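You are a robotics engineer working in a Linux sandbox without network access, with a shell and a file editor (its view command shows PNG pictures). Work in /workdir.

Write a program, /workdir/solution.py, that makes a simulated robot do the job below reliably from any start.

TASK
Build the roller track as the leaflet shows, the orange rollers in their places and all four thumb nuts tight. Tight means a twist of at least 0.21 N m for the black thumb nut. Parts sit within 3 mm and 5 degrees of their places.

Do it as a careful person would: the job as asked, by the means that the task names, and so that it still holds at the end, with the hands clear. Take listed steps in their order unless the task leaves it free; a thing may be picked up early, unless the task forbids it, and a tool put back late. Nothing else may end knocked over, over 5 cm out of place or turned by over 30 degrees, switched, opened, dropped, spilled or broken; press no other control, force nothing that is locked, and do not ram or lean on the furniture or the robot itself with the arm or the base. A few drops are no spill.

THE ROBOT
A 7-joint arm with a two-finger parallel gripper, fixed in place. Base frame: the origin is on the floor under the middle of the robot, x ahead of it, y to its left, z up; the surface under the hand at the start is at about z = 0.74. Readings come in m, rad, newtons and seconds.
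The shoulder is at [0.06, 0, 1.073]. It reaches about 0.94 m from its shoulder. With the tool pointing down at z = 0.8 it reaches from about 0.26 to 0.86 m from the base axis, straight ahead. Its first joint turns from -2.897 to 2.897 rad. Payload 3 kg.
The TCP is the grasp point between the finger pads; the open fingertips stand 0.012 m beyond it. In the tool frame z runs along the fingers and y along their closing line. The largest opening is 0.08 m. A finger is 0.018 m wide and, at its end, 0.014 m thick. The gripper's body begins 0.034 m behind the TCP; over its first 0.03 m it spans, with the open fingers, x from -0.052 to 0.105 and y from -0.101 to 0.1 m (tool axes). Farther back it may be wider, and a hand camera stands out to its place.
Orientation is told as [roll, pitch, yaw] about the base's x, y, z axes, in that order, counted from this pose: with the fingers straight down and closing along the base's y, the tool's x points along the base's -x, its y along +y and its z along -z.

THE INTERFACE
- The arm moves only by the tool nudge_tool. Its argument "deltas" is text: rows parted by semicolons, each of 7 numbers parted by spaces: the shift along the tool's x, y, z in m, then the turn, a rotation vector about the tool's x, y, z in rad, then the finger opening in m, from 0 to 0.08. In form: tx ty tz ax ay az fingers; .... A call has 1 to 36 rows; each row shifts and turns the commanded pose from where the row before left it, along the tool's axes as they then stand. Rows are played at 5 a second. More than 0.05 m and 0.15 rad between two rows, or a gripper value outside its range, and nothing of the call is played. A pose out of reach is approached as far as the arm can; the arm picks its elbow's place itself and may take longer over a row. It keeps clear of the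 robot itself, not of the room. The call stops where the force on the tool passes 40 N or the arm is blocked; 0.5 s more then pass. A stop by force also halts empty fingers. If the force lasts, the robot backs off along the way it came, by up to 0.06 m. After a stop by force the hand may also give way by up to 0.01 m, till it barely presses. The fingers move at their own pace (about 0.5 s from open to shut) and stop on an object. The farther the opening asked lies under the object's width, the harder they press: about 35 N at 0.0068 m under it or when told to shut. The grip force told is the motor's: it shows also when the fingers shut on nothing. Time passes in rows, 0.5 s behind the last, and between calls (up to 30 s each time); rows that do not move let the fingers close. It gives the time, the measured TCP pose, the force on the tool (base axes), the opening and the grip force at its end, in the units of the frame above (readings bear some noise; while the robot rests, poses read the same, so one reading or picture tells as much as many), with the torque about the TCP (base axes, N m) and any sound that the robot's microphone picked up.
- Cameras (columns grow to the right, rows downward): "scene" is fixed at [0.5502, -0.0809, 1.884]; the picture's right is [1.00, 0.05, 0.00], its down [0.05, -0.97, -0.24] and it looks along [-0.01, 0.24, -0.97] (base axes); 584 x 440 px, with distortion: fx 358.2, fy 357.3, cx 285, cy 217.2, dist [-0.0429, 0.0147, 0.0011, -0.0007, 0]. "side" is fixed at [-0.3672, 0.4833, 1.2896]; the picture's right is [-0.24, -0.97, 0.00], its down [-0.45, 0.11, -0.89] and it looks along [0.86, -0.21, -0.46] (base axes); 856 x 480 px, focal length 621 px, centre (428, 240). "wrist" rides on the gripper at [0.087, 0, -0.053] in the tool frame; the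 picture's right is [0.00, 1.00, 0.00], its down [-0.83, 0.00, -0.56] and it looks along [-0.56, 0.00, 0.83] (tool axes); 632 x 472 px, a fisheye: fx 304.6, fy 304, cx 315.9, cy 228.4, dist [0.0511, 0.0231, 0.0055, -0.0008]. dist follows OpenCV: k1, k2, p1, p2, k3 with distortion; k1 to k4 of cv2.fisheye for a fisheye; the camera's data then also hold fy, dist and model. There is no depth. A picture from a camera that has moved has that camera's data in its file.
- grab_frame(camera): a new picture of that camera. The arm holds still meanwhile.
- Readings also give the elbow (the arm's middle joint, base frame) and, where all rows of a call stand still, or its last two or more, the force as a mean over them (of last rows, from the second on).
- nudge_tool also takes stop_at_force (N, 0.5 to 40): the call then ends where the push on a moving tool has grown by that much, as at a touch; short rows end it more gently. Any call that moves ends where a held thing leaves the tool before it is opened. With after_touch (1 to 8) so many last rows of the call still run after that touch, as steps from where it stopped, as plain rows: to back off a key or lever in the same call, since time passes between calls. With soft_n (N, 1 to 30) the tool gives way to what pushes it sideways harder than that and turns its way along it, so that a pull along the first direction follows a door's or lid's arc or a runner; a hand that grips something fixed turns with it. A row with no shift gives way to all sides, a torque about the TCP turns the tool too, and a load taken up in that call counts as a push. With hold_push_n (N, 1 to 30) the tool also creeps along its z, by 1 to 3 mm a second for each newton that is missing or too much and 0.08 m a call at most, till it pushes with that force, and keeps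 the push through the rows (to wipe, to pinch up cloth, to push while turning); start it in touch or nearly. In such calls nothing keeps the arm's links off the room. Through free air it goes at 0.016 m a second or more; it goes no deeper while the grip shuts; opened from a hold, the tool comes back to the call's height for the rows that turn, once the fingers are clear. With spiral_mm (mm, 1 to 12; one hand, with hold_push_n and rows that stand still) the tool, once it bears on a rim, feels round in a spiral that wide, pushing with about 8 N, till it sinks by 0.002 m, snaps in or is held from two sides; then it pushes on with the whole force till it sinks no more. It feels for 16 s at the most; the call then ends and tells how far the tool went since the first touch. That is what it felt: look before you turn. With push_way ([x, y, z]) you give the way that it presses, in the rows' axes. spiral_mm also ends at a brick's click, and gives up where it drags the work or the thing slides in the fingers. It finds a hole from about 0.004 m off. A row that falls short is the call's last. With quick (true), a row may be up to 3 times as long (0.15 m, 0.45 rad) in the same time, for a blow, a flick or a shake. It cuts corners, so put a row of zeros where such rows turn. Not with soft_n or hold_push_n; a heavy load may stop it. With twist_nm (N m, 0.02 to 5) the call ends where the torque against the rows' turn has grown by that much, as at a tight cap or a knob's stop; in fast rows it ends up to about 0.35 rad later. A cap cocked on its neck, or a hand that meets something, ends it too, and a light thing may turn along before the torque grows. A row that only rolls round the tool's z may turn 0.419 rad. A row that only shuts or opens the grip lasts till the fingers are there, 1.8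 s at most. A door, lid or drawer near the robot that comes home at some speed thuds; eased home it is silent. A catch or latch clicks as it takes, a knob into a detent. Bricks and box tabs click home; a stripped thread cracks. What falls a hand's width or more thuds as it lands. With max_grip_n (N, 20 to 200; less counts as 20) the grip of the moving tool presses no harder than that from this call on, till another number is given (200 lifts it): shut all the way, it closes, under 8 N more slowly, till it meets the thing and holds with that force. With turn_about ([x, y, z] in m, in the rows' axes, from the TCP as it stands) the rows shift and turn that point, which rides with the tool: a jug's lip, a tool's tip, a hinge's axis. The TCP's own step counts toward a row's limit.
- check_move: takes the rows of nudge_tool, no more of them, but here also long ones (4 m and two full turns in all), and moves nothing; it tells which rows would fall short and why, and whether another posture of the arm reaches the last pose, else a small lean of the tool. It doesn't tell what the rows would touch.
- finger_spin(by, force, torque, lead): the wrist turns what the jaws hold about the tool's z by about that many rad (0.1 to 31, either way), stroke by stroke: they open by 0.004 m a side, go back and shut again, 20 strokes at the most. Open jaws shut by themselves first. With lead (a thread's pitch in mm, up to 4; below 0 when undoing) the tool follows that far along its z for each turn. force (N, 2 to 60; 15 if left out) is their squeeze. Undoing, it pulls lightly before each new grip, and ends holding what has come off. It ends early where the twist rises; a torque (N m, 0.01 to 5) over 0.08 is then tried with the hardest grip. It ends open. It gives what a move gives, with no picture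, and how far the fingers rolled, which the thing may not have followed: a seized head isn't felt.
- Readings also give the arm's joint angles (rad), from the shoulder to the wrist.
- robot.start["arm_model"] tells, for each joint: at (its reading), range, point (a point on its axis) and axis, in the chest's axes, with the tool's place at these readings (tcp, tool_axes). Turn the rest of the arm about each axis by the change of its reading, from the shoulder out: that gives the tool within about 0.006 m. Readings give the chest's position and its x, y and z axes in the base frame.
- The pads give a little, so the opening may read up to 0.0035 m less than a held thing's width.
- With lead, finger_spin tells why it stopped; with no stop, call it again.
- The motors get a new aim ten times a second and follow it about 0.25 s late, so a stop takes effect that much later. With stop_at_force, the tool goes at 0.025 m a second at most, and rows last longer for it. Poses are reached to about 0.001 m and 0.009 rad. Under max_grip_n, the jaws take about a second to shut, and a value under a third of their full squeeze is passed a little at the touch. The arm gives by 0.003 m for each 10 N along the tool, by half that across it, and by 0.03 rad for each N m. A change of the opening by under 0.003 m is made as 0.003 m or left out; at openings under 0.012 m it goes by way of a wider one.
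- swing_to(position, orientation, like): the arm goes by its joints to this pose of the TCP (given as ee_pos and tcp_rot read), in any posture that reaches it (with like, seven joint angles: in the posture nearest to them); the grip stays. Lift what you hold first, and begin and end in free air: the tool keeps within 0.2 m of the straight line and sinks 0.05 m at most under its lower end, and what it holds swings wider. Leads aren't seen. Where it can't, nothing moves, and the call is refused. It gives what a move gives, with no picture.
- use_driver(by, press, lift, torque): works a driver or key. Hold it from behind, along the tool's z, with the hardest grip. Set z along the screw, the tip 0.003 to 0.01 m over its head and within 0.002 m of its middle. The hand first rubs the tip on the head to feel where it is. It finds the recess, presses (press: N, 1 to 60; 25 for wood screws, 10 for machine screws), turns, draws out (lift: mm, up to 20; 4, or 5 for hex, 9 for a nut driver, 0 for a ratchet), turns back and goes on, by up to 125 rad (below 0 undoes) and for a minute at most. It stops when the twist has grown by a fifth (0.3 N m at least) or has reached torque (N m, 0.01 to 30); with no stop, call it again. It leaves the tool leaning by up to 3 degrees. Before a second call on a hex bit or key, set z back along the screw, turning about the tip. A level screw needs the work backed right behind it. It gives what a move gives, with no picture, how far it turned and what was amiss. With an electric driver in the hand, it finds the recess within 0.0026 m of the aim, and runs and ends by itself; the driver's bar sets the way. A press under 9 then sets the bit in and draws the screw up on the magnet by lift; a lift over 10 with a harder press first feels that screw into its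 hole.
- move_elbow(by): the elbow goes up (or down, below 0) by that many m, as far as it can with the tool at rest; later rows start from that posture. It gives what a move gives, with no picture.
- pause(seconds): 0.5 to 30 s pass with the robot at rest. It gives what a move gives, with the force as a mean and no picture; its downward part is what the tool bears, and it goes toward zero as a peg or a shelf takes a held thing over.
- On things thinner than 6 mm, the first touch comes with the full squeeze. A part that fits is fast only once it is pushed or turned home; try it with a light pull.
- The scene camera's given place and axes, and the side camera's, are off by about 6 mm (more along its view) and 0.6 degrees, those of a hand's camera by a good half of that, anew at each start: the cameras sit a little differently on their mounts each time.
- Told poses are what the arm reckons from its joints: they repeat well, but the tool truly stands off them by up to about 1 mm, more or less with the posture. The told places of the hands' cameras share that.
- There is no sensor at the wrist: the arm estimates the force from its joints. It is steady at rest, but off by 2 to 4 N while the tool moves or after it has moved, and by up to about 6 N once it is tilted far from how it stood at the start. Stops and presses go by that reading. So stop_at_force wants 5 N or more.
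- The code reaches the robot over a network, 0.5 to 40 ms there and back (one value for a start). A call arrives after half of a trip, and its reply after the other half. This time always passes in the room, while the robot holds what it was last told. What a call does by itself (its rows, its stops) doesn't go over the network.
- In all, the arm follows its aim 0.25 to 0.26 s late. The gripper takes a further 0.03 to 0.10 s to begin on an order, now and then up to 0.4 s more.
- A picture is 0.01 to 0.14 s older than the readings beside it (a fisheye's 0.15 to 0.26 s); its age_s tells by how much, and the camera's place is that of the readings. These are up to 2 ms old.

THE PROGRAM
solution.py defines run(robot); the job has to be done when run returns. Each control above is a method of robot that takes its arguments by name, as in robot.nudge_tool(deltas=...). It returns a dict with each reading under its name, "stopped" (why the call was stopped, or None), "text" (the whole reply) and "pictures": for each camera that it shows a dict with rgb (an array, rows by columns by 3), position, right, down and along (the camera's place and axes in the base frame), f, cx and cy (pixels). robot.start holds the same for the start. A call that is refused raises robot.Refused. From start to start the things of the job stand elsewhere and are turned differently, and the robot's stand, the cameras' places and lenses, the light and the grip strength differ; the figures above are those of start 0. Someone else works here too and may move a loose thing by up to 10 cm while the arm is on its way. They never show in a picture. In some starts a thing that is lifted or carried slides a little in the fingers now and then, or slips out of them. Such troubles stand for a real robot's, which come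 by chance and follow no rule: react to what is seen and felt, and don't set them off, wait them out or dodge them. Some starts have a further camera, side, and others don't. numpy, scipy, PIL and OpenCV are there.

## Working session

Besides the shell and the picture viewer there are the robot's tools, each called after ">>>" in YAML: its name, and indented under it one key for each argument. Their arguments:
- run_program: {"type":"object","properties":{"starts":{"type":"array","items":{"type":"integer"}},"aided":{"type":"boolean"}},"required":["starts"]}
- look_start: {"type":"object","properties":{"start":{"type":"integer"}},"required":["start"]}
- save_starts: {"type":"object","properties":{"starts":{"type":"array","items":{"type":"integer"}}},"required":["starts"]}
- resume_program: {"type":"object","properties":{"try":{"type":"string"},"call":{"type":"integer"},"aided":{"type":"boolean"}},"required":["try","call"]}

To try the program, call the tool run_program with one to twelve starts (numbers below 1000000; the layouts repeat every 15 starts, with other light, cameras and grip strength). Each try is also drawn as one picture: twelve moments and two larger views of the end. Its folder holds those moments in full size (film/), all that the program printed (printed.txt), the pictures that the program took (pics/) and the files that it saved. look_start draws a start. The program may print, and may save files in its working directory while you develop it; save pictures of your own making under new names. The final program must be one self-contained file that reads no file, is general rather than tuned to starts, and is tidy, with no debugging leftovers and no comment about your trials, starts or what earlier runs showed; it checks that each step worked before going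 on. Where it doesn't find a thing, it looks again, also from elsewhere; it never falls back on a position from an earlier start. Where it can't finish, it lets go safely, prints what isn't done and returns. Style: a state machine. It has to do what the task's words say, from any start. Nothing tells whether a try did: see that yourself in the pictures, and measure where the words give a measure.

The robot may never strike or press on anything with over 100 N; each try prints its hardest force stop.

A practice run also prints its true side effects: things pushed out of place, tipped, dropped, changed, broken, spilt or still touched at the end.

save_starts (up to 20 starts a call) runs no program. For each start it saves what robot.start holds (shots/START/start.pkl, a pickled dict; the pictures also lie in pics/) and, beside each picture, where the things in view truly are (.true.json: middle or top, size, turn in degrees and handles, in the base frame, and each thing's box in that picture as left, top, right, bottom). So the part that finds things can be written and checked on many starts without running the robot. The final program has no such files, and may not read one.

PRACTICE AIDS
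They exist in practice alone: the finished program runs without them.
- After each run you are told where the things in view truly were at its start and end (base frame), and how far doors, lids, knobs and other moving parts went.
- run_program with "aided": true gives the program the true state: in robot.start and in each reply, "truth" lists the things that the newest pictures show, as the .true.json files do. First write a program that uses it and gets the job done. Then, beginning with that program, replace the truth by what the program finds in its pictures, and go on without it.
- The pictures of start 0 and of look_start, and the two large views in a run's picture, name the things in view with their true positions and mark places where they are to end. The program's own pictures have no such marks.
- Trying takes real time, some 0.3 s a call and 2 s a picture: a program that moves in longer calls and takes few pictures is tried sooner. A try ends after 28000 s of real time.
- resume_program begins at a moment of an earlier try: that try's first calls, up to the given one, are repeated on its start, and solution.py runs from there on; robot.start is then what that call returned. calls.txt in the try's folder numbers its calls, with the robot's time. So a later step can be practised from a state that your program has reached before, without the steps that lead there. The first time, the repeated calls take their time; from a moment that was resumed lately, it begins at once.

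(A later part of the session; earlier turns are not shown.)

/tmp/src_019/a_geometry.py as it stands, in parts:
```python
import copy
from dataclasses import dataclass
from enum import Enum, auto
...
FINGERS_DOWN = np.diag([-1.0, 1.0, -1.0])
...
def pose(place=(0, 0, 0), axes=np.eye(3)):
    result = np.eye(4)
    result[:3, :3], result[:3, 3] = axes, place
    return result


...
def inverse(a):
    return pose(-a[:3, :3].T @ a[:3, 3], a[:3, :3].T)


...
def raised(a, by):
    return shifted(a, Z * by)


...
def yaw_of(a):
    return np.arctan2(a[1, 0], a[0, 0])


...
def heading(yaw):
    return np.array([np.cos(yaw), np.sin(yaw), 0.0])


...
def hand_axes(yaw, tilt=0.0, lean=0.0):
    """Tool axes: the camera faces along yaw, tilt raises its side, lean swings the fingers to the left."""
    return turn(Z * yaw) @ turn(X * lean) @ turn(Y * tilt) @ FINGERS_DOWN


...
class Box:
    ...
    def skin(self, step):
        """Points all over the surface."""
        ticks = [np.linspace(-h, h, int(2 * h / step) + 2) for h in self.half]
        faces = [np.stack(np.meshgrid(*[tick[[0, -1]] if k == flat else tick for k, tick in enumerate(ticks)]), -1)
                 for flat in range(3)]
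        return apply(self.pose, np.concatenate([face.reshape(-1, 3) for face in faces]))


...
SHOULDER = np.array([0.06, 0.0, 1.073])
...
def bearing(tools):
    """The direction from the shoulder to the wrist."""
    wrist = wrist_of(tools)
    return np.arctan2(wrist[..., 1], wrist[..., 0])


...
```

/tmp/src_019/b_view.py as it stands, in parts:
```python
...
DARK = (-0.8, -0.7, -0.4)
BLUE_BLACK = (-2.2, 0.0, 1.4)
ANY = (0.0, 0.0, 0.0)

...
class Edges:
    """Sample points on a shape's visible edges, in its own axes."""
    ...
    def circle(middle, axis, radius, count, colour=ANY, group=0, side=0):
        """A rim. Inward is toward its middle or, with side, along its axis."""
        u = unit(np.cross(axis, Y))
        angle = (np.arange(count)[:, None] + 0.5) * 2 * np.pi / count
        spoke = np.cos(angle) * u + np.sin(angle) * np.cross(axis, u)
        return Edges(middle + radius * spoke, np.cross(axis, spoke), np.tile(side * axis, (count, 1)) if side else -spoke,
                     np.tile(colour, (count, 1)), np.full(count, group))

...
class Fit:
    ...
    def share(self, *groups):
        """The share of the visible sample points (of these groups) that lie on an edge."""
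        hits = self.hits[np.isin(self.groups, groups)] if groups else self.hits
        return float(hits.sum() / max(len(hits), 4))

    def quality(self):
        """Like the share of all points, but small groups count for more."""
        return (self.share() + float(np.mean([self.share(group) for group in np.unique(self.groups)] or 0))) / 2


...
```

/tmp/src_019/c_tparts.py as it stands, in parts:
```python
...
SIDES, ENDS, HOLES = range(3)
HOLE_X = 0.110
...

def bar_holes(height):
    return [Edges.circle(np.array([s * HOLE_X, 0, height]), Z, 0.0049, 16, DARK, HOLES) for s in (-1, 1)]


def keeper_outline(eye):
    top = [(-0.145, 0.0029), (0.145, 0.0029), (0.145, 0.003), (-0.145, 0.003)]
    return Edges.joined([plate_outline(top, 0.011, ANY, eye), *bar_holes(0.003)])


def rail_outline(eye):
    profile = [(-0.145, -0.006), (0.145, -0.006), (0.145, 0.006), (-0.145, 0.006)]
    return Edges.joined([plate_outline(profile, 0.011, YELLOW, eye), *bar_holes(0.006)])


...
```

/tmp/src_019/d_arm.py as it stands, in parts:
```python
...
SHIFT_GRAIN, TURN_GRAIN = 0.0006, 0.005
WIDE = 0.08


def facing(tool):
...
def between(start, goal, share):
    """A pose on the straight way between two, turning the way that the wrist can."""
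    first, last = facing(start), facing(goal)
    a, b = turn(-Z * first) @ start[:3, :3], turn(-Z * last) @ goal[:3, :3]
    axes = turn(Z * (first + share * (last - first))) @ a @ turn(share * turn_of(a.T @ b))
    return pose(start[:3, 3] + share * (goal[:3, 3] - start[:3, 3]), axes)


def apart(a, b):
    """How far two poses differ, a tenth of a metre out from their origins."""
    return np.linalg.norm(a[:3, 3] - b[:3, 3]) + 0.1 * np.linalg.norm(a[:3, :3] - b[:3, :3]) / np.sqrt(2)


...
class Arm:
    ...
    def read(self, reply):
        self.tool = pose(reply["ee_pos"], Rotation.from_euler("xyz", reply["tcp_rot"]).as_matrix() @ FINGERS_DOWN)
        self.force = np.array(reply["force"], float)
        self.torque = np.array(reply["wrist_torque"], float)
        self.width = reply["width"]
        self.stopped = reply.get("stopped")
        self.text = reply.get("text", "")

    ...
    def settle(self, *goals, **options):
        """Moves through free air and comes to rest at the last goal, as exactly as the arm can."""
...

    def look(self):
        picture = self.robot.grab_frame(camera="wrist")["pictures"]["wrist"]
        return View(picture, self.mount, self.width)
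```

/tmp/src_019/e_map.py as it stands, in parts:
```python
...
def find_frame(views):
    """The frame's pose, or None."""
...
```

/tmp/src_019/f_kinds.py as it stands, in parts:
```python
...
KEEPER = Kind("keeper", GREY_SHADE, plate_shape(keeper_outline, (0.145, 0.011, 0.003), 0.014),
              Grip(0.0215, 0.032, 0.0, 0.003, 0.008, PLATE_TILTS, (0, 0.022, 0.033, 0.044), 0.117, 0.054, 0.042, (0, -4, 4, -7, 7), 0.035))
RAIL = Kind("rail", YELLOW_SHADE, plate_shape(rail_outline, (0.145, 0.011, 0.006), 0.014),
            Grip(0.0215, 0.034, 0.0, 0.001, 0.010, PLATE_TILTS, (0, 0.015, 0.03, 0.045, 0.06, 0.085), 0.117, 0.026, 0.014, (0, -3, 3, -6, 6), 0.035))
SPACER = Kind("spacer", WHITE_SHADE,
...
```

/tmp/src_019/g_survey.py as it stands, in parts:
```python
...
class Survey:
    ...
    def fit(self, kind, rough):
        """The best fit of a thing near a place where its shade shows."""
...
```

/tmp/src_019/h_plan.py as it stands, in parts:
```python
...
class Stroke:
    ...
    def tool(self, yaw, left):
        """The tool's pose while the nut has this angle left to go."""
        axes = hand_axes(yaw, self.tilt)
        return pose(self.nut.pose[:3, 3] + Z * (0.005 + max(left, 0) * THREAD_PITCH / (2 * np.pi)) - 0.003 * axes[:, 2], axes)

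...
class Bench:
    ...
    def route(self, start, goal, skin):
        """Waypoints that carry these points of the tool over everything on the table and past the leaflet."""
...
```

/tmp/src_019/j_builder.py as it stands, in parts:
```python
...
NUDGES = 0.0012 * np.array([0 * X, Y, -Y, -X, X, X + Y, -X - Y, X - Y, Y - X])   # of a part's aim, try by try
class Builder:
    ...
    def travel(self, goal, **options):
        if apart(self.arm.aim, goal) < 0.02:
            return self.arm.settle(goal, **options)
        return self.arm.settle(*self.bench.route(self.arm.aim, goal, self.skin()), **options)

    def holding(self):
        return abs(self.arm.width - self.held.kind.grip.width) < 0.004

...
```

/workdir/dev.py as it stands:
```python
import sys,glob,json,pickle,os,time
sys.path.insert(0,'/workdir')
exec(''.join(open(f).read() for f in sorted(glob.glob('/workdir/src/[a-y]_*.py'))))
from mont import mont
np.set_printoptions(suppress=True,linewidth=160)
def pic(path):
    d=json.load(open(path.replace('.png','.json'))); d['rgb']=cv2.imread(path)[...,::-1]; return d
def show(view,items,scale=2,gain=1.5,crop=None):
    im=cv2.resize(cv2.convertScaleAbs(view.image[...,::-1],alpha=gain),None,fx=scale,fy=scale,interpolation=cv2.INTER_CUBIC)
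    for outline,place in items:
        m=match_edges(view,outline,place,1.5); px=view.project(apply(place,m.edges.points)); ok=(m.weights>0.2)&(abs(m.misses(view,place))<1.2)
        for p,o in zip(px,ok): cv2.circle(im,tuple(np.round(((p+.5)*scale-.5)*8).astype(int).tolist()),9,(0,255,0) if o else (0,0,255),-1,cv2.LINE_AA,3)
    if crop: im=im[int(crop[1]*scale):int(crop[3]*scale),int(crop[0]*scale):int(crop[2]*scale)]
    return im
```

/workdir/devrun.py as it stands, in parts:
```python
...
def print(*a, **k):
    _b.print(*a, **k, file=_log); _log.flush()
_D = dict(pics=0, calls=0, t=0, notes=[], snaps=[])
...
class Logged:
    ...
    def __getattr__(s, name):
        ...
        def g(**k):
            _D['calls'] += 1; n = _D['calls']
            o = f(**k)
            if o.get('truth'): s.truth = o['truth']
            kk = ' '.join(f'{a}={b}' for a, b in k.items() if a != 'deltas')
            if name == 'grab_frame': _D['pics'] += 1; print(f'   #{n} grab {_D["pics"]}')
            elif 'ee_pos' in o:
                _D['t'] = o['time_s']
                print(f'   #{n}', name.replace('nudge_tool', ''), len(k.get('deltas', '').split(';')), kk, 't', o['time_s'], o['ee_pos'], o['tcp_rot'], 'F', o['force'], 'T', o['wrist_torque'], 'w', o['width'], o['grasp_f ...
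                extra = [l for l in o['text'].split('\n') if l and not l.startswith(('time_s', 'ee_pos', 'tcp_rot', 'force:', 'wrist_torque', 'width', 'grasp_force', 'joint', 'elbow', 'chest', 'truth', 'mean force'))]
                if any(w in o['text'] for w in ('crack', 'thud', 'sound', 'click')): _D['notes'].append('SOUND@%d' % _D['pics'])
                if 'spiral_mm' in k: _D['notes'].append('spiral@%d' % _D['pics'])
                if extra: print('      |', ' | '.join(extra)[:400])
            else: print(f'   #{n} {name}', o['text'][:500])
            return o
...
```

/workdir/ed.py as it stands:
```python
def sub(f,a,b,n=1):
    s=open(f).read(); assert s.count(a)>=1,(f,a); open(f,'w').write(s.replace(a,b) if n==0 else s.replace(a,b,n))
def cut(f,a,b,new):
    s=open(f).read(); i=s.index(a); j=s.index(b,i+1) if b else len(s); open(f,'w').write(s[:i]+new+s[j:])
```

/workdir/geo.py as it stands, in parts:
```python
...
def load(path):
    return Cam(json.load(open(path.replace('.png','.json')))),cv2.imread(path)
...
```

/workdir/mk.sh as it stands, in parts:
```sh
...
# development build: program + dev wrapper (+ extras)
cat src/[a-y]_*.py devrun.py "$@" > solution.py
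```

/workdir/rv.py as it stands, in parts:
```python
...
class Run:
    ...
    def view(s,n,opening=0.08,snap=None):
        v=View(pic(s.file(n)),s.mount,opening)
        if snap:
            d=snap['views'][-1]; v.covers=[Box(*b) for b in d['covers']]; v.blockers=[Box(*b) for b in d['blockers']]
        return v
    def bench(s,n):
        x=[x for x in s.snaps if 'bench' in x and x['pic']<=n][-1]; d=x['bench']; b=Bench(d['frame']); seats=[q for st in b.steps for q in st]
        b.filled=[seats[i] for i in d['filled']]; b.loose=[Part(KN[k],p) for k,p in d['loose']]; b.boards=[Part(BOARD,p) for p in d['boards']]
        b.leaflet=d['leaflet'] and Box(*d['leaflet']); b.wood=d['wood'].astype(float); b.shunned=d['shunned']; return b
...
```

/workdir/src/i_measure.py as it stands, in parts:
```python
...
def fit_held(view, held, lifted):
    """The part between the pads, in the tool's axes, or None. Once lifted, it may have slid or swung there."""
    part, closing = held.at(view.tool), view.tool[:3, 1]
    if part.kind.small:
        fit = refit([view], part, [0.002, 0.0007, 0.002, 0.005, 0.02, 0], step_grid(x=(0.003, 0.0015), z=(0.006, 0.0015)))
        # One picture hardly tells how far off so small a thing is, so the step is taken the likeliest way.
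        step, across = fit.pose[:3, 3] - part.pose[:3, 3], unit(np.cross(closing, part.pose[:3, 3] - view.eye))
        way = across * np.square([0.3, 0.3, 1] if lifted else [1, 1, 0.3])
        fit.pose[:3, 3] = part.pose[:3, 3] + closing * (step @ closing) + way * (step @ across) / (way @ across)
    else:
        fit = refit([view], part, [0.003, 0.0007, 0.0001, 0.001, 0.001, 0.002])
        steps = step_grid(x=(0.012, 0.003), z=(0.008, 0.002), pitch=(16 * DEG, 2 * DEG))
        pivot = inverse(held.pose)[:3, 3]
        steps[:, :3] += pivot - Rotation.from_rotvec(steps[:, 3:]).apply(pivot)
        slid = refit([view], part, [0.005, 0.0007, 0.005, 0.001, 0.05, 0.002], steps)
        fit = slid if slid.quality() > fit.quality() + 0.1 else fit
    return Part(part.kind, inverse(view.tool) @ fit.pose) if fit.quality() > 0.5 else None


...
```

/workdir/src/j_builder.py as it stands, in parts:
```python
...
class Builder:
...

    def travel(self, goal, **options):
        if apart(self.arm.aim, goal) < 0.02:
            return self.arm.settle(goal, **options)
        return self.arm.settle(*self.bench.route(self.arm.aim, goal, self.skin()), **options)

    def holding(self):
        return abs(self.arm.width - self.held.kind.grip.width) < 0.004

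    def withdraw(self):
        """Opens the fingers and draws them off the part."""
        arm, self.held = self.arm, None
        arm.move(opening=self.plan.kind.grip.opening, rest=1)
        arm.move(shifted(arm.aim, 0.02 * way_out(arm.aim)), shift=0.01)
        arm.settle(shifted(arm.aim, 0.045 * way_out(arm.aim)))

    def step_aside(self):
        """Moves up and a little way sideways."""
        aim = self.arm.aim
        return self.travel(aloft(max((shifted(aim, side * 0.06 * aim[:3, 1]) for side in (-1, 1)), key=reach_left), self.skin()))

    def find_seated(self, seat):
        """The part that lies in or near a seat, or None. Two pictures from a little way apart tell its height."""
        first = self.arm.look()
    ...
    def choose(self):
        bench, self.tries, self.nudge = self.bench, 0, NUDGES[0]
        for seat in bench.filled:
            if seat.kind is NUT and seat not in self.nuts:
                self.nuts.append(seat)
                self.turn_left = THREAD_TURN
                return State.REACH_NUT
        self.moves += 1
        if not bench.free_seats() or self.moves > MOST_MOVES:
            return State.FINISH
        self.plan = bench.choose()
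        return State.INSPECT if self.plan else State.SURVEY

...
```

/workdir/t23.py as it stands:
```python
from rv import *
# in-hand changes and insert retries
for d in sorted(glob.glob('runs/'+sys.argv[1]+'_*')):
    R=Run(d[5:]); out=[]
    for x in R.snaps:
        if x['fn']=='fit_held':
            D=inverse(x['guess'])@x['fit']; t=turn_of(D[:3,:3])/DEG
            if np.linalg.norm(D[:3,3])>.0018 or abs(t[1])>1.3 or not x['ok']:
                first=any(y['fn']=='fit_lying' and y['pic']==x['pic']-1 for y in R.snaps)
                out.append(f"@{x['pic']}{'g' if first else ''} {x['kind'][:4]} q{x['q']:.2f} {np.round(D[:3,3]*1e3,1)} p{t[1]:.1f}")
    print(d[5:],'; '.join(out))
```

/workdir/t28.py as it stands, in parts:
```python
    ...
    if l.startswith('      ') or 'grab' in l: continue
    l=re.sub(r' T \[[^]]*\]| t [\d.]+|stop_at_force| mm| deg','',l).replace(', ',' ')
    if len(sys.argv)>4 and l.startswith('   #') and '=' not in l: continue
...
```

```bash
cd /workdir && cat > e.py <<'E'
from ed import *
sub('src/b_view.py','ANY = (0.0','DULL = (-0.7, -1.0, 0.8)\nANY = (0.0')
sub('src/c_tparts.py','''def bar_holes(height):
    return [Edges.circle(np.array([s * HOLE_X, 0, height]), Z, 0.0049, 16, DARK, HOLES) for s in (-1, 1)]''','''def bar_holes(height, colour):
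    return [Edges.circle(np.array([s * HOLE_X, 0, height]), Z, 0.00495, 16, colour, HOLES) for s in (-1, 1)]''')
sub('src/c_tparts.py','bar_holes(0.003)','bar_holes(0.003, DARK)')
sub('src/c_tparts.py','bar_holes(0.006)','bar_holes(0.006, DULL)')
sub('src/i_measure.py','''inverse(view.tool) @ fit.pose) if fit.quality() > 0.5 else None''','''inverse(view.tool) @ fit.pose) if fit.quality() > 0.45 else None''')
sub('src/a_geometry.py','from dataclasses import','from contextlib import suppress\nfrom dataclasses import')
sub('src/d_arm.py','''        self.force = np.array(reply["force"], float)
        self.torque = np.array(reply["wrist_torque"], float)
''','''        self.joints = reply["joint angles"]
''')
sub('src/d_arm.py','''    def look(self):''','''    def wound(self):
        """Whether the arm has drifted far from its plain posture, or has run a joint to its end."""
        return abs(self.joints[0] - bearing(self.tool)) > 1.2 or "at its end" in self.text

    def unwind(self, tool):
        """Swings to a pose in free air, in the plain posture."""
        angles = Rotation.from_matrix(tool[:3, :3] @ FINGERS_DOWN).as_euler("xyz")
        with suppress(self.robot.Refused):
            self.read(self.robot.swing_to(position=tool[:3, 3].tolist(), orientation=angles.tolist(),
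                                          like=[float(bearing(tool)), *PLAIN_POSTURE]))
            self.aim = self.tool

    def look(self):''')
sub('src/d_arm.py','WIDE = 0.08\n','WIDE = 0.08\nPLAIN_POSTURE = (-0.4, 0.0, 2.4, 0.0, 1.1, 0.0)   # from the second joint on, with the elbow on top\n')
cut('src/j_builder.py','    def travel(self','    def holding(self','''    def travel(self, goal, **options):
        """Goes to a pose, over all that lies between. If the arm winds itself up on the way, it gets a second try."""
        arm = self.arm
        if apart(arm.aim, goal) < 0.02:
            return arm.settle(goal, **options)
        arrived = arm.settle(*self.bench.route(arm.aim, goal, self.skin()), **options)
        if not arrived and arm.wound():
            self.unwind()
            arrived = arm.settle(*self.bench.route(arm.aim, goal, self.skin()), **options)
        return arrived

    def unwind(self):
        """Rises as high as the shoulder, and puts the arm straight there."""
        arm, yaw = self.arm, bearing(self.arm.aim)
        home = pose(SHOULDER + 0.4 * heading(yaw), hand_axes(yaw))
        arm.settle(*self.bench.route(arm.aim, home, self.skin()))
        if arm.tool[2, 3] < SHOULDER[2] - 0.05:
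            arm.settle(raised(arm.aim, SHOULDER[2] - arm.aim[2, 3]))
        if arm.tool[2, 3] > SHOULDER[2] - 0.1:
            arm.unwind(home)

''')
sub('src/j_builder.py','''        bench, self.tries, self.nudge = self.bench, 0, NUDGES[0]
''','''        bench, self.tries, self.nudge = self.bench, 0, NUDGES[0]
        if self.arm.wound():
            self.unwind()
''')
sub('devrun.py',"""'STOP' if o['stopped'] else '')""","""'STOP' if o['stopped'] else '', 'J', o['joint angles'], 'el', o['elbow'][2])
                if name == 'swing_to': _D['notes'].append('swing@%d' % _D['pics'])""")
sub('t28.py',r"| t [\d.]+|",r"| t [\d.]+| J \[.*|")
E
python3 e.py; grep -n "\.force\|\.torque" src/*.py devrun.py; cat src/c_shapes.py src/e_map.py src/g_survey.py
```

```text
# ------------------------------------------------------------------ the track's frame

TABLE = 0.740
# The frame's own axes: the origin lies in the middle of its bars' top faces, x runs toward the end stop's slot.
FRAME_HEIGHT = 0.045
FRAME_END, BAR_INNER, BAR_OUTER, BAR_DEPTH = 0.161, 0.092, 0.114, 0.041
NOTCHES = -0.009 + 0.044 * np.arange(-3, 4)
SLOT = 0.149
STUDS = [np.array([x, y, 0.0]) for y in (-0.103, 0.103) for x in (-0.119, 0.101)]
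STUD_TOP = 0.054
BARS = [Box.spanning((-FRAME_END, FRAME_END), (side * BAR_INNER, side * BAR_OUTER), (-BAR_DEPTH, 0)) for side in (-1, 1)]
STUD_BOXES = [Box(pose(stud + Z * STUD_TOP / 2), np.array([0.0045, 0.0045, STUD_TOP / 2])) for stud in STUDS]
CROSS_BARS = [Box.spanning((x - 0.0125, x + 0.0125), (-BAR_INNER, BAR_INNER), (-0.041, -0.024)) for x in (-0.119, 0.101)]
LONG_EDGE, END_EDGE, NOTCH_EDGE, SLOT_EDGE, STUD_EDGE, PART_EDGE = range(6)


def frame_edges():
    lines = []
    cuts = [-FRAME_END, *[x + side * 0.0043 for x in NOTCHES for side in (-1, 1)], SLOT - 0.0043]
    for s in (-1, 1):
        inner, outer = s * BAR_INNER, s * BAR_OUTER
        lines.append(Edges.line((-FRAME_END, outer, 0), (cuts[-1], outer, 0), (0, -s, -1), 50, BLUE))
        for y, way in ((inner, s), (outer, -s)):
            lines.append(Edges.line((-FRAME_END, y, -BAR_DEPTH), (FRAME_END, y, -BAR_DEPTH), (0, way, 1), 50, BLUE))
        for a, b in zip(cuts[::2], cuts[1::2]):
            lines.append(Edges.line((a, inner, 0), (b, inner, 0), (0, s, -1), 5, BLUE))
        for x, way in ((-FRAME_END, 1), (FRAME_END, -1)):
            for z, up in ((0, -1), (-BAR_DEPTH, 1)):
                lines.append(Edges.line((x, inner, z), (x, outer, z), (way, 0, up), 7, BLUE, END_EDGE))
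            for y, across in ((inner, s), (outer, -s)):
                lines.append(Edges.line((x, y, -BAR_DEPTH), (x, y, 0), (way, across, 0), 10, BLUE, END_EDGE))
        for way in (-1, 1):
            for x in NOTCHES + way * 0.0043:
                lines.append(Edges.line((x, inner, 0), (x, s * 0.104, 0), way * X, 3, (0, 0, 1), NOTCH_EDGE))
            x = SLOT + way * 0.0039
            lines.append(Edges.line((x, inner, 0), (x, outer, 0), way * X, 6, (0, 0, 1), SLOT_EDGE))
    return Edges.joined(lines)


FRAME_EDGES = frame_edges()


def frame_outline(eye):
    """The blue bars' outline, and the rims of the notch walls that face the eye."""
    edges = FRAME_EDGES
    sight = edges.points - eye
    beside = edges.outward(eye)
    outline = ~hidden(BARS, eye, edges.points + 0.0002 * beside, 9)
    outline &= ~hidden(BARS, eye, edges.points + 0.01 * np.linalg.norm(sight, axis=1)[:, None] * beside, 9)
    facing = (sight * edges.inward).sum(1) > 0.25 * abs(sight[:, 2])
    keep = np.where(edges.group < NOTCH_EDGE, outline, facing)
    return edges.only(keep & ~hidden(STUD_BOXES + CROSS_BARS, eye, edges.points - 0.002 * unit(sight)))


def calibrate(views, frame):
    """Finds the wrist camera's true mount, and the frame's pose, from pictures of the frame from several sides."""
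    spread = np.r_[[0.006] * 3, [0.015] * 3, 0.05, 0.05, 0.00003, 0.002, 0.002, 0.1, [0.0003] * 3 * len(views)]
    x = np.zeros(len(spread))

    def placed(x):
        return [view.moved(shifted(changed(view.told, x[:6]), x[12 + 3 * k:15 + 3 * k])) for k, view in enumerate(views)]

    for reach in (9, 6, 4, 2.5, 1.5, 1.5):
        matches = [match_edges(view, frame_outline, changed(frame, x[6:12]), reach) for view in placed(x)]

        def misses(x):
            return np.concatenate([m.misses(view, changed(frame, x[6:12])) for m, view in zip(matches, placed(x))])

        weights = np.concatenate([m.weights for m in matches])
        x, doubt = solve(misses, weights, x, spread, 0.6 * reach)
    share = np.mean(np.minimum(2 * weights, 1) * (abs(misses(x)) < 1.2))
    return changed(np.eye(4), x[:6]), changed(frame, x[6:12]), share


# ------------------------------------------------------------------ maps of the table

HALF_TURN = np.arange(0, 180, 3) * DEG


class Map:
    """A square of the room, as seen from straight above at one height."""

    def __init__(self, middle, half, cell):
        self.cell = cell
        self.corner = np.array(middle[:2]) - half
        steps = np.arange(int(2 * half / cell) + 1) * cell
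        self.grid = np.stack(np.meshgrid(*(self.corner[:, None] + steps)), -1)

    def points(self, height):
        return np.dstack([self.grid, np.full(self.grid.shape[:2], height)])

    def layer(self, view, height):
        """The view's colours at each cell, and where it has any."""
        pixels = view.project(self.points(height))
        sight = self.points(height) - view.eye
        return view.colours(pixels), sample(view.clear, pixels) * (unit(sight)[..., 2] ** 4 / (sight ** 2).sum(-1)).astype(np.float32)

    def blend(self, views, height, feature):
        """A feature of the colours, as a mean over the views in which near and steep ones count most."""
        total = weight = 0
        for view in views:
            colours, seen = self.layer(view, height)
            total, weight = total + seen * feature(colours), weight + seen
        return total / np.maximum(weight, 1e-6)

    def stencil(self, patches, yaw):
        """A filter from patches (x, y, length, width, weight), each of which gives its weighted mean."""
        size = int(max(np.hypot(abs(x) + a / 2, abs(y) + b / 2) for x, y, a, b, _ in patches) / self.cell) + 1
        u, v = np.meshgrid(*[np.arange(-size, size + 1) * self.cell] * 2)
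        u, v = u * np.cos(yaw) + v * np.sin(yaw), v * np.cos(yaw) - u * np.sin(yaw)
        kernel = 0
        for x, y, length, width, weight in patches:
            patch = np.clip((length / 2 - abs(u - x)) / self.cell + 0.5, 0, 1)
            patch *= np.clip((width / 2 - abs(v - y)) / self.cell + 0.5, 0, 1)
            kernel = kernel + weight * patch / patch.sum()
        return kernel.astype(np.float32)

    def matches(self, feature, patches, height, least, spacing, most, yaws=HALF_TURN, within=1):
        """The poses, with their scores, at which the patches fit the feature best."""
        scores = np.array([cv2.filter2D(feature, -1, self.stencil(patches, yaw), borderType=cv2.BORDER_CONSTANT)
                           for yaw in yaws])
        best = scores.max(0) * within
        rows, columns = np.nonzero((best > least) & (best == maximum_filter(best, int(spacing / self.cell) * 2 + 1)))
        found = [(float(best[r, c]), flat_pose([*self.grid[r, c], height], yaws[scores[:, r, c].argmax()]))
                 for r, c in zip(rows, columns)]
        return sorted(found, key=lambda match: -match[0])[:most]


def ramp(values, low, high):
    return np.clip((values - low) / (high - low), 0, 1)


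def tints(colours):
    """The logarithms of red over green and of blue over green."""
    logs = np.log(colours + 4)
    return logs[..., 0] - logs[..., 1], logs[..., 2] - logs[..., 1]


def blueness(colours):
    red, blue = tints(colours)
    return ramp(blue - red, 0.45, 0.75) * ramp(colours[..., 2], 30, 50)


def find_frame(views):
    """The frame's pose, or None."""
    chart = Map(SHOULDER, 1.0, 0.005)
    patches = [(0, side * 0.103, 0.32, 0.03, 0.5) for side in (-1, 1)] + [(0, 0, 0.32, 0.1, -0.3)]
    blue = chart.blend(views, TABLE + FRAME_HEIGHT - BAR_DEPTH / 2, blueness)
    steps = step_grid(x=(0.027, 0.003), y=(0.012, 0.004), yaw=(3 * DEG, 1.5 * DEG))
    for _, rough in chart.matches(blue, patches, TABLE + FRAME_HEIGHT, 0.45, 0.1, 3):
        fits = []
        for guess in (rough, changed(rough, np.r_[0, 0, 0, Z * np.pi])):
            start = search_pose(views, frame_outline, guess, steps, 0.0015)
            fits.append(fit_pose(views[-1:], frame_outline, guess, [0.03, 0.03, 0.01, 0.02, 0.02, 0.1], start=start))
        best = max(fits, key=lambda fit: 2 * fit.share() + fit.share(NOTCH_EDGE, SLOT_EDGE))
        if best.share() > 0.5:
            return best
    return None


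# ------------------------------------------------------------------ finding things

def likeness(shade, table):
    """A function that tells, from 0 to 1, how well colours fit a shade."""
    def feature(colours):
        (red, blue), (table_red, table_blue) = tints(colours), tints(table)
        values = red - table_red, blue - table_blue, colours[..., 1] / table[1]
        result = np.float32(1)
        for value, (low, high), soft in zip(values, shade, (0.05, 0.07, 0.25 * shade[2][0])):
            result = result * ramp(value, low - soft, low) * ramp(-value, -high - soft, -high)
        return result
    return feature


def nearest_views(views, place, count):
    seeing = [view for view in views if view.sees(place[None])[0]]
    return sorted(seeing, key=lambda view: np.linalg.norm(view.eye - place))[:count]


def refit(views, part, spread, steps=None):
    """Fits a part near its pose, starting from there and from the best of some steps away."""
    shape = part.kind.shape
    starts = [np.zeros(6)] + ([] if steps is None else [search_pose(views[:3], shape.outline, part.pose, steps)])
    spread = np.r_[spread[:5], 0.5 * (len(shape.spins) > 1) if part.kind.small else spread[5]]
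    best = max((fit_pose(views, shape.outline, part.pose, spread, (4, 2.5, 1.5, 1.5), start + np.r_[0, 0, 0, Z * spin])
                for start in starts for spin in shape.spins), key=Fit.quality)
    if part.kind.small:
        best.pose[:3, :3] = turn_between(part.pose[:3, 2], best.pose[:3, 2]) @ part.pose[:3, :3]
    return best


def at_rest(part):
    """The part, set level on the table or on its support, if it nearly lies so. Otherwise the very same part."""
    up = part.pose[:3, 2]
    on_side = part.kind is SPACER and abs(up[2]) < 0.25
    goal = unit(up * [1, 1, 0]) if on_side else Z * np.sign(up[2])
    level = Part(part.kind, pose(part.pose[:3, 3], turn_between(up, goal) @ part.pose[:3, :3]))
    fall = min(level.skin[:, 2].min() - TABLE - np.array([0, part.kind.shape.support]), key=abs)
    if abs(fall) < 0.003 and (on_side or abs(up[2]) > np.cos((9 if part.kind.small else 1.5) * DEG)):
        return Part(part.kind, raised(level.pose, -fall))
    return part


class Survey:
    """Pictures of the table from several places, and what can be found in them."""

    def __init__(self, views, middle, table):
        self.views = views
        self.table = table
        self.chart = Map(middle, 0.75, 0.003)
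        bare = cv2.erode((self.shown(TABLE_SHADE, TABLE) > 0.7).astype(np.uint8), np.ones((3, 3)))
        patches = cv2.findContours(bare, cv2.RETR_EXTERNAL, cv2.CHAIN_APPROX_SIMPLE)[0]
        hull = cv2.convexHull(np.concatenate([patch for patch in patches if cv2.contourArea(patch) > 200]))
        self.top = cv2.dilate(cv2.fillConvexPoly(np.zeros(bare.shape, np.float32), hull, 1), np.ones((3, 3)))
        self.top *= np.linalg.norm(self.chart.grid - SHOULDER[:2], axis=-1) < 0.95

    def shown(self, shade, height):
        return self.chart.blend(self.views, height, likeness(shade, self.table))

    def leave_out(self, boxes):
        self.views = [view.without(boxes) for view in self.views]

    def over(self, frame, solids):
        """The same survey, for what lies on the frame or within it."""
        other = copy.copy(self)
        other.views = [view.behind(solids) for view in self.views]
        other.top = (abs(apply(inverse(frame), self.chart.points(TABLE))[..., :2]) < (FRAME_END + 0.04, BAR_OUTER + 0.04)).all(-1)
        return other

    def fit(self, kind, rough):
        """The best fit of a thing near a place where its shade shows."""
        views = nearest_views(self.views, rough[:3, 3], 5)
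        if kind.small:
            steps = step_grid(x=(0.004, 0.002), y=(0.004, 0.002), z=(0.004, 0.004))
            spread = [0.006, 0.006, 0.006, 0.15, 0.15, 0]
        else:
            steps = step_grid(x=(0.009, 0.003), y=(0.009, 0.003), z=(0.015, 0.005), yaw=(1.5 * DEG, 1.5 * DEG))
            spread = [0.01, 0.01, 0.015, 0.01, 0.05, 0.05]
        fits = []
        for posture in kind.shape.postures if len(views) > 1 else ():
            fits.append(refit(views, Part(kind, rough @ posture), spread, steps))
            if fits[-1].quality() > 0.9:
                break
        return max(fits, key=Fit.quality, default=None)

    def find(self, kind, count, known=(), lift=0.0):
        """Up to count more things of a kind, which lie about this much higher than usual."""
        def new(place):
            return all(gap(place, part.pose[:3, 3]) > 0.015 and part.box.distance(place) > 0.001 for part in same + found)

        same, found = [part for part in known if part.kind is kind], []
        if count > 0:
            height = TABLE + kind.shape.support * (0.4 if kind.small else 1) + kind.shape.half[2] + lift
            feature = self.shown(kind.shade, height + 0.6 * kind.shape.half[2])
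            for score, rough in self.chart.matches(feature, kind.shape.patches, height, 0.3, 0.015, count + len(same) + 4,
                                                   [0.0] if kind.small else HALF_TURN, self.top):
                fit = self.fit(kind, rough) if len(found) < count and new(rough[:3, 3]) else None
                if fit and fit.quality() + 0.3 * score > 0.79 and new(fit.pose[:3, 3]):
                    found.append(at_rest(Part(kind, fit.pose)))
        return found

    def find_leaflet(self, frame):
        """The box that holds the leaflet, which leans behind the frame, or None."""
        away = frame[:3, 1] * np.sign(frame[:3, 1] @ (frame[:3, 3] - SHOULDER))
        patches = [(0, 0.02, 0.42, 0.03, 1), (0, -0.01, 0.42, 0.016, -0.7), *[(x, 0.02, 0.03, 0.03, -0.15) for x in (-0.23, 0.23)]]
        yaws = np.arctan2(-away[0], away[1]) + np.arange(-44, 45, 2) * DEG
        for _, rough in self.chart.matches(self.shown(PAPER_SHADE, TABLE + 0.005), patches, TABLE, 0.4, 0.1, 3, yaws, self.top):
            fit = fit_pose(self.views, leaflet_outline, rough @ turns(X, [-30])[0], [0.02, 0.02, 0.01, 0.1, 0.001, 0.05],
                           (14, 10, 6, 4, 2, 1.5))
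            if fit.share() > 0.4:
                return Box.spanning((-0.212, 0.212), (-0.001, 0.26), (-0.008, 0.31)).at(fit.pose)
        return None

    def find_wood(self):
        """The cells that show the tray or the rack."""
        wood = (self.shown(WOOD_SHADE, TABLE + 0.012) * self.top > 0.5).astype(np.uint8)
        wood = cv2.morphologyEx(cv2.morphologyEx(wood, cv2.MORPH_OPEN, np.ones((2, 2))), cv2.MORPH_CLOSE, np.ones((13, 13)))
        return self.chart.points(TABLE)[wood > 0]
```

```bash
cd /workdir && python3 t23.py 019 | cut -c1-600; python3 t23.py 018 | cut -c1-500
```

```text
019_start13 @13 grey q0.98 [-0.7 -0.1 -1.1] p2.5; @15 grey q0.99 [ 0.2 -0.   1. ] p-1.5
019_start15 @20 grey q0.97 [ 0.2 -0.   0.4] p3.0; @57 oran q1.00 [ 0.  -0.   0.1] p-2.5; @72 keep q0.85 [-0.6 -0.1 -1.9] p3.2; @116 rail q0.75 [-0.  -0.   1.4] p-2.4
019_start16 @22 grey q0.96 [-0.   0.   0.6] p-2.8; @39 oran q1.00 [ 0.  -0.   0.4] p-2.7; @67g end  q0.93 [-1.6  0.3 -2. ] p0.8; @69 end  q0.95 [ 4.9 -0.   4.9] p-2.6; @75 end  q0.95 [-1.6 -0.  -0.9] p3.8; @82 keep q0.98 [-0.1 -0.1 -4.2] p3.2; @109g spac q0.45 [0.7 0.  0.1] p-0.2; @117 spac q1.00 [ 0.  -0.2 -2.3] p-0.9; @124 rail q0.42 [ 0.   0.1 -0. ] p-0.0; @125 rail q0.50 [-1.1  0.1 -0.6] p0.4; @140 rail q0.82 [ 0.1  0.1 -2.3] p5.9
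019_start17 @50 grey q0.98 [0.1 0.  0.2] p2.5; @60 grey q1.00 [ 0.1 -0.   0.4] p1.4; @85g keep q0.66 [0.9 0.6 0.6] p-1.7; @86 keep q0.81 [0.5 0.1 0.2] p1.7; @92g spac q0.73 [2.2 0.7 0.3] p-0.8; @99g spac q0.65 [1.9 0.8 0.2] p-0.6; @106g spac q0.71 [2.4 0.5 0.4] p-0.6; @113g spac q0.42 [ 0.8 -0.3 -3.2] p-0.0; @114 spac q0.61 [ 0.9  0.9 -3.4] p0.3
019_start18 @115g spac q0.49 [0.7 0.4 0.1] p-0.4; @166 thum q0.71 [0.  0.3 0.5] p2.0
019_start19 @141 thum q0.96 [-0.  -0.  -0.2] p1.6; @159 thum q1.00 [-0.1 -0.  -1.9] p-0.3
019_start20 @120 rail q0.97 [-0.2  0.   1. ] p-1.5; @153g thum q0.32 [ 1.2  0.3 -0.4] p-0.0
019_start24 @103g spac q1.00 [1.8 0.4 0.5] p-0.0; @175g thum q0.39 [1.  0.7 0.2] p-0.2
019_start25 @27 oran q0.98 [-1.  0. -2.] p2.7; @113 spac q0.39 [-0.   0.3  0.3] p0.1; @118 rail q0.77 [-0.2  0.1 -4. ] p3.6
019_start26 @58 grey q1.00 [-2.2  0.  -2.7] p2.9; @59 grey q1.00 [-1.1  0.2 -2. ] p1.9; @80g end  q0.89 [-0.  -0.  -4.5] p-1.1; @173g thum q0.23 [0.8 0.2 0.1] p0.1
019_start27 @61g end  q1.00 [ 0.1  1.3 -6. ] p0.1; @76 keep q0.79 [-0.5 -0.  -3.3] p3.1; @143 thum q0.97 [0.  0.2 0.5] p-1.7; @151g thum q0.48 [ 1.8 -0.1 -0.6] p-0.2; @152 thum q0.77 [0.3 0.5 2.3] p-0.7
019_start8 @13 grey q0.94 [ 0.1  0.  -0.2] p3.6; @127 rail q0.76 [-0.  -0.1  0.9] p-2.2; @128 rail q0.72 [-0.1  0.1 -1.7] p2.1; @137 thum q0.87 [0.  0.1 0.6] p1.6; @152g thum q0.49 [-0.4 -0.  -0. ] p-0.1; @161g thum q0.47 [-1.1  0.2 -0.3] p-0.7
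018_start1 @62g end  q0.86 [-2.3  0.2 -0.1] p0.4; @105 spac q0.78 [-0.1  0.2 -2.6] p-0.4; @138 rail q1.00 [-0.1  0.1 -3.8] p3.1; @144g thum q0.45 [-0.3  0.1 -0. ] p-0.3
018_start10 @29 oran q0.98 [ 0.3 -0.1  1. ] p-1.3
018_start11 @29 grey q0.95 [0.  0.1 0.6] p-2.7; @146g thum q0.59 [-4.9  0.  -5.2] p-0.7; @147 thum q0.94 [0.1 0.1 5.2] p0.3; @156g thum q0.20 [-0.2  0.2 -0. ] p0.2
018_start12 @15 grey q1.00 [ 0.  -0.   0.7] p-2.5; @39 oran q1.00 [-0.   0.1  0.6] p-2.5; @49 grey q0.98 [-0.8 -0.1  2.1] p-2.1; @52 grey q0.98 [ 0.2 -0.   1.4] p-1.9; @69 grey q0.99 [-0.  -0.   0.4] p-2.2; @92 keep q0.80 [ 0.2 -0.   1.8] p-3.2; @137 rail q0.79 [0.2 0.3 1.3] p1.7; @166g thum q0.58 [2.1 0.5 0.2] p-0.5; @176 thum q1.00 [0.  0.2 0.6] p-2.1; @186g thum q0.39 [-3.8 -0.1 -4. ] p-0.2
018_start13 @36 grey q1.00 [ 0.  -0.   0.5] p-2.4; @46 oran q1.00 [ 0.  -0.   0.6] p-2.4; @110 spac q0.73 [-0.3  0.2 -4.3] p-0.3; @129 rail q0.85 [-0.2  0.1 -2.8] p2.9; @154g thum q0.47 [0.3 0.3 0. ] p-0.3; @163g thum q0.45 [-0.4  0.2 -0. ] p-0.3; @175 thum q1.00 [ 0.  -0.   0.5] p1.7
018_start14 @71 end  q0.96 [-0.  -0.1 -1.9] p-0.2
018_start2 @110g spac q0.77 [ 0.6  0.4 -2. ] p-0.1
018_start4 @82g end  q1.00 [0.1 0.1 1.9] p2.3; @145g thum q0.50 [-0.5  0.2 -0.1] p-0.6
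018_start5 @57 grey q1.00 [-0.  -0.   0.3] p-2.0; @64g end  q0.96 [-1.2  0.4 -2.3] p0.6; @74 keep q0.97 [ 0.1  0.  -2.4] p4.8; @126g rail q0.83 [-0.8  0.4 -1.9] p0.9
018_start6 @61g end  q0.99 [ 0.1 -0.5 -4.7] p-0.1; @96g spac q0.94 [1.8 0.4 0.6] p0.4; @103g spac q0.41 [-0.4  0.3 -0. ] p-0.1; @125g thum q0.48 [1.2 0.4 0.1] p0.4
018_start7 
018_start9 @29 oran q1.00 [0.1 0.1 0.7] p-2.4; @39 grey q0.98 [ 0.  -0.   0.5] p-2.6; @49 grey q0.96 [ 0.1 -0.   0.7] p-2.3; @131 rail q0.72 [-0.2  0.1 -1.2] p3.7; @172 thum q0.70 [ 0.  -0.2  0.5] p1.3; @178g thum q0.48 [0.1 0.3 0. ] p-0.2
```

```bash
cd /workdir && cat > t39.py <<'E'
import json,glob,numpy as np
for s in range(15):
    T=json.load(open(glob.glob(f'shots/{s}/pics/*scene*.true.json')[0]))
    T=T if isinstance(T,list) else T['things']
    if s==0: print(T[0], sorted({t['name'] for t in T}))
    def P(t): return np.array(t.get('middle',t.get('top')))
    f=[t for t in T if 'frame' in t['name']][0]; p=P(f); yaw=np.radians([v for k,v in f.items() if 'turn' in k][0])
    out=np.array([-np.sin(yaw),np.cos(yaw)]); out*=np.sign(out@p[:2]); al=np.array([-out[1],out[0]])
    q=p[:2]-[.06,0]
    row=f"{s:2d} r0 {np.hypot(*p[:2]):.3f} rs {np.hypot(*q):.3f} bear {np.degrees(np.arctan2(p[1],p[0])):5.0f} out {np.degrees(np.arctan2(out[1],out[0])):5.0f} o/a base {out@p[:2]:.3f} {al@p[:2]:6.3f} sh {out@q:.3f} {al@q:6.3f}"
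    for n in('roller','end stop','keeper','rail'):
        row+=f" {n} {max(np.hypot(*(P(t)[:2]-[.06,0])) for t in T if n in t['name']):.2f}"
    print(row)
E
python3 t39.py; cat t34.py t35.py
```

```text
{'name': 'track frame', 'centre': [0.593, 0.303, 0.789], 'size': [0.322, 0.228, 0.099], 'yaw': -42.0, 'tilt': 0, 'foot_top_z': [0.74, 0.839], 'box': [253, 129, 373, 245]} ['axle keeper', 'grey track roller', 'orange brake roller', 'red end stop', 'track frame', 'white spacer', 'yellow guide rail']
from rv import *
from t19 import describe
import t19
# planner on the first survey of runs, with the whole layout shifted and turned at random
rng=np.random.default_rng(int(sys.argv[1])); amp=float(sys.argv[2])
for name in sys.argv[3:]:
    R=Run(name); b=R.bench(next(x['pic'] for x in R.snaps if x['fn']=='survey'))
    out=unit(b.frame[:3,3]*[1,1,0]); s=amp*rng.uniform(-.03,.03,2); a=amp*rng.uniform(-6,6)*DEG; c=b.frame[:3,3]*[1,1,0]
    T=pose(c+s[0]*out+s[1]*np.cross(Z,out))@flat_pose([0,0,0],a)@pose(-c)
    b.frame=T@b.frame; b.loose=[p.at(T) for p in b.loose]; b.boards=[p.at(T) for p in b.boards]; b.leaflet=b.leaflet.at(T); b.wood=apply(T,b.wood); res=[]
    while b.free_seats():
        p=b.choose()
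        if p is None:
            fx=b.fixed_points(); seats=b.free_seats(); ks={q.kind for q in seats}
            tk=[np.isfinite(b.best_twins(fx,q,holds_of(q.kind)[0])[0]).sum() for q in b.loose if q.kind in ks]; pt=[np.isfinite(b.best_twins(fx,q.at(b.frame),holds_of(q.kind)[0])[0]).sum() for q in seats]
            res.append('STUCK %s take%s put%s'%(seats[0].kind.name,np.array(tk),np.array(pt))); b.filled+=seats; b.loose=[q for q in b.loose if q.kind not in ks]; continue
        if p.kind is NUT:
            k=b.stroke(p.seat)
            if not k or k.first-k.last<1: res.append('NOSTROKE' if not k else 'stroke %.1f'%(k.first-k.last))
        b.loose.remove(p.part)
        if p.seat.is_seat: b.filled.append(p.seat)
        else: b.loose.append(p.seat.at(b.frame))
    print(name[4:],'out %.0f side %.0f turn %.0f r %.3f'%(*(s*1e3),a/DEG,np.hypot(*b.frame[:2,3])),res,flush=True)
from rv import *
# how far each layout may be pushed outward before some part or seat can't be done
for name in sys.argv[1:]:
    R=Run(name); out=[]
    for push in (0.02,0.035,0.05):
        b=R.bench(next(x['pic'] for x in R.snaps if x['fn']=='survey')); T=pose(push*unit(b.frame[:3,3]*[1,1,0]))
        b.frame=T@b.frame; b.loose=[p.at(T) for p in b.loose]; b.boards=[p.at(T) for p in b.boards]; b.leaflet=b.leaflet.at(T); b.wood=apply(T,b.wood); res=[]
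        while b.free_seats():
            p=b.choose()
            if p is None:
                fx=b.fixed_points(); seats=b.free_seats(); ks={q.kind for q in seats}
                tk=[np.isfinite(b.best_twins(fx,q,holds_of(q.kind)[0])[0]).sum() for q in b.loose if q.kind in ks]; pt=[np.isfinite(b.best_twins(fx,q.at(b.frame),holds_of(q.kind)[0])[0]).sum() for q in seats]
                res.append('%s %s%s'%(seats[0].kind.name[-6:],np.array(tk),np.array(pt))); b.filled+=seats; b.loose=[q for q in b.loose if q.kind not in ks]; continue
            if p.kind is NUT:
                k=b.stroke(p.seat)
                if not k or k.first-k.last<1: res.append('NOSTROKE' if not k else 'stroke %.1f'%(k.first-k.last))
            b.loose.remove(p.part)
            if p.seat.is_seat: b.filled.append(p.seat)
            else: b.loose.append(p.seat.at(b.frame))
        out.append('+%d %s'%(push*1e3,res))
    print(name[4:],*out,flush=True)Traceback (most recent call last):
  File "/workdir/t39.py", line 7, in <module>
    f=[t for t in T if 'frame' in t['name']][0]; p=P(f); yaw=np.radians([v for k,v in f.items() if 'turn' in k][0])
                                                                        ~~~~~~~~~~~~~~~~~~~~~~~~~~~~~~~~~~~~~~~^^^
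IndexError: list index out of range
```

```bash
cd /workdir && sed -i "s/t.get('middle',t.get('top'))/t['centre']/; s/\[v for k,v in f.items() if 'turn' in k\]\[0\]/f['yaw']/" t39.py && python3 t39.py | tail -15
```

```text
 0 r0 0.666 rs 0.613 bear    27 out    48 o/a base 0.622 -0.238 sh 0.582 -0.193 roller 0.73 end stop 0.80 keeper 0.72 rail 0.77
 1 r0 0.752 rs 0.703 bear    33 out    45 o/a base 0.736 -0.155 sh 0.694 -0.112 roller 0.85 end stop 0.87 keeper 0.74 rail 0.83
 2 r0 0.614 rs 0.573 bear   -45 out   -54 o/a base 0.606  0.100 sh 0.571  0.051 roller 0.69 end stop 0.67 keeper 0.57 rail 0.69
 3 r0 0.702 rs 0.655 bear    37 out    27 o/a base 0.692  0.116 sh 0.639  0.144 roller 0.77 end stop 0.80 keeper 0.68 rail 0.75
 4 r0 0.601 rs 0.552 bear    34 out    45 o/a base 0.589 -0.118 sh 0.547 -0.076 roller 0.73 end stop 0.72 keeper 0.64 rail 0.68
 5 r0 0.667 rs 0.609 bear   -14 out    -4 o/a base 0.658 -0.110 sh 0.598 -0.115 roller 0.71 end stop 0.80 keeper 0.72 rail 0.77
 6 r0 0.660 rs 0.618 bear    44 out    45 o/a base 0.660 -0.011 sh 0.617  0.032 roller 0.78 end stop 0.76 keeper 0.63 rail 0.71
 7 r0 0.679 rs 0.629 bear    31 out    52 o/a base 0.635 -0.241 sh 0.598 -0.194 roller 0.81 end stop 0.74 keeper 0.67 rail 0.72
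 8 r0 0.614 rs 0.569 bear    40 out    44 o/a base 0.612 -0.042 sh 0.569 -0.001 roller 0.71 end stop 0.64 keeper 0.56 rail 0.61
 9 r0 0.703 rs 0.650 bear    28 out    52 o/a base 0.642 -0.287 sh 0.605 -0.240 roller 0.75 end stop 0.79 keeper 0.68 rail 0.86
10 r0 0.769 rs 0.720 bear    33 out    44 o/a base 0.754 -0.152 sh 0.711 -0.110 roller 0.79 end stop 0.83 keeper 0.78 rail 0.81
11 r0 0.726 rs 0.681 bear    40 out    44 o/a base 0.724 -0.053 sh 0.681 -0.011 roller 0.85 end stop 0.74 keeper 0.66 rail 0.71
12 r0 0.663 rs 0.616 bear    37 out    55 o/a base 0.630 -0.204 sh 0.596 -0.155 roller 0.84 end stop 0.77 keeper 0.64 rail 0.72
13 r0 0.680 rs 0.631 bear    33 out    50 o/a base 0.650 -0.202 sh 0.611 -0.156 roller 0.72 end stop 0.85 keeper 0.79 rail 0.82
14 r0 0.677 rs 0.627 bear    32 out    40 o/a base 0.671 -0.092 sh 0.625 -0.053 roller 0.69 end stop 0.77 keeper 0.67 rail 0.73
```

```bash
cd /workdir && export OMP_NUM_THREADS=1 && sed -i 's/for push in (0.02,0.035,0.05)/for push in eval(os.environ.get("PUSH","(0.02,0.035,0.05)"))/' t35.py && cat > e.py <<'E'
from ed import *
sub('src/f_kinds.py','(0, -4, 4, -7, 7)','(0, -4, 4, -7, 7, -10, 10, -12, 12)')
sub('src/f_kinds.py','(0, -3, 3, -6, 6)','(0, -3, 3, -6, 6, -8, 8)')
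E
python3 e.py; (PUSH="(0.015,0.03,0.045)" python3 t35.py 018_start1 & PUSH="(0.01,0.02,0.035)" python3 t35.py 018_start10; wait)
```

```text
start1 +15 [] +30 ['d stop [0][45]', 'rail [4][0]'] +45 ['roller [0][29]', 'd stop [0][43]', 'keeper [14][0]', 'rail [2][0]', 'stroke 0.8']
start10 +10 [] +20 ['rail [24][0]'] +35 ['keeper [20][0]', 'rail [11][0]', 'stroke 0.4']
```

```bash
cd /workdir && grep -h "fit_frame" runs/019_*/log.txt | grep -c FAIL; grep -h "fit_frame" runs/019_*/log.txt | wc -l; cat > t40.py <<'E'
import re,glob,numpy as np
out=[]
for f in glob.glob('runs/019_*/log.txt'):
    for l in open(f):
        if 'fit_frame' in l:
            g=re.findall(r'(\d+):([\d.]+)',l); n=np.array([[float(a),float(b)] for a,b in g]); out.append(((n[:,0]*n[:,1]).sum()/n[:,0].sum(),f[5:16],l.strip()[:110]))
for o in sorted(out)[:14]: print('%.2f'%o[0],*o[1:])
E
python3 t40.py
cat > t41.py <<'E'
from rv import *
# find_frame on late survey pictures
for name in sys.argv[1:]:
    R=Run(name)
    for x in [x for x in R.snaps if x['fn']=='survey'][1:]:
        out=[]
        for n in range(x['pic']-7,x['pic']-4):
            f=find_frame([R.view(n)]); D=f and inverse(x['bench']['frame'])@f.pose
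            out.append(f and '%.2f %s %.0f'%(f.share(),np.round(D[:3,3]*1e3),yaw_of(D)/DEG))
        print(name,x['pic'],len(x['bench']['filled']),out,flush=True)
E
OMP_NUM_THREADS=1 python3 t41.py 019_start15 019_start16 019_start18 019_start24 018_start13 018_start12
```

```text
0
464
0.63 019_start27 fit_frame @49 OK q 0.63 n 47:0.5 9:0.9 4:0.0 5:1.0 6:0.5 73:0.7 [-0.7 0.0 0.0 mm; 0.0 0.0 0.0 deg]
0.64 019_start18 fit_frame @28 OK q 0.64 n 26:0.6 17:0.5 9:0.3 6:1.0 2:0.5 29:0.8 [-0.4 0.2 0.0 mm; 0.0 0.0 -0.1 deg]
0.66 019_start25 fit_frame @56 OK q 0.61 n 48:0.4 17:0.5 7:0.1 6:1.0 33:0.6 76:0.9 [-0.4 0.1 0.0 mm; 0.0 0.0 -0.0 deg]
0.67 019_start25 fit_frame @159 OK q 0.60 n 15:0.3 25:0.4 92:0.8 [-0.1 -0.4 0.0 mm; 0.0 0.0 0.2 deg]
0.67 019_start17 fit_frame @42 OK q 0.46 n 17:0.1 1:0.0 8:0.0 48:1.0 [-0.8 -0.6 0.0 mm; 0.0 0.0 -0.4 deg]
0.67 019_start26 fit_frame @35 OK q 0.58 n 52:0.8 15:0.2 11:0.1 5:0.6 55:0.8 [-0.2 -1.6 0.0 mm; 0.0 0.0 0.1 deg]
0.68 019_start15 fit_frame @56 OK q 0.59 n 42:0.3 9:0.6 5:0.0 6:0.8 8:0.8 81:0.9 [-0.2 0.4 0.0 mm; 0.0 0.0 0.1 deg]
0.68 019_start18 fit_frame @21 OK q 0.63 n 22:0.5 5:1.0 6:0.0 2:0.5 21:1.0 [0.6 0.2 0.0 mm; 0.0 0.0 -0.1 deg]
0.68 019_start26 fit_frame @166 OK q 0.66 n 4:0.7 5:0.0 6:1.0 86:0.7 [-0.3 -0.3 0.0 mm; 0.0 0.0 -0.1 deg]
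0.68 019_start16 fit_frame @192 OK q 0.59 n 6:0.4 104:0.7 [0.2 -1.2 0.0 mm; 0.0 0.0 -0.0 deg]
0.69 019_start27 fit_frame @144 OK q 0.64 n 3:0.1 6:0.8 100:0.7 [0.3 0.3 0.0 mm; 0.0 0.0 -0.1 deg]
0.69 019_start16 fit_frame @191 OK q 0.64 n 7:0.5 125:0.7 [-0.8 0.8 0.0 mm; 0.0 0.0 0.3 deg]
0.70 019_start13 fit_frame @126 OK q 0.65 n 1:0.1 4:1.0 130:0.7 [-0.0 0.2 0.0 mm; 0.0 0.0 -0.0 deg]
0.71 019_start16 fit_frame @62 OK q 0.68 n 26:0.7 12:1.0 4:0.0 49:0.6 60:0.8 [-0.1 -0.8 0.0 mm; 0.0 0.0 -0.0 deg]
019_start15 162 18 [None, None, None]
019_start16 135 14 [None, None, None]
019_start18 113 13 [None, None, None]
019_start24 143 17 [None, None, None]
019_start24 164 18 [None, None, None]
018_start13 84 8 ['0.68 [ 0. -0.  0.] -0', '0.75 [ 0. -0.  1.] -0', '0.65 [1. 0. 0.] 0']
018_start13 145 15 [None, None, None]
```

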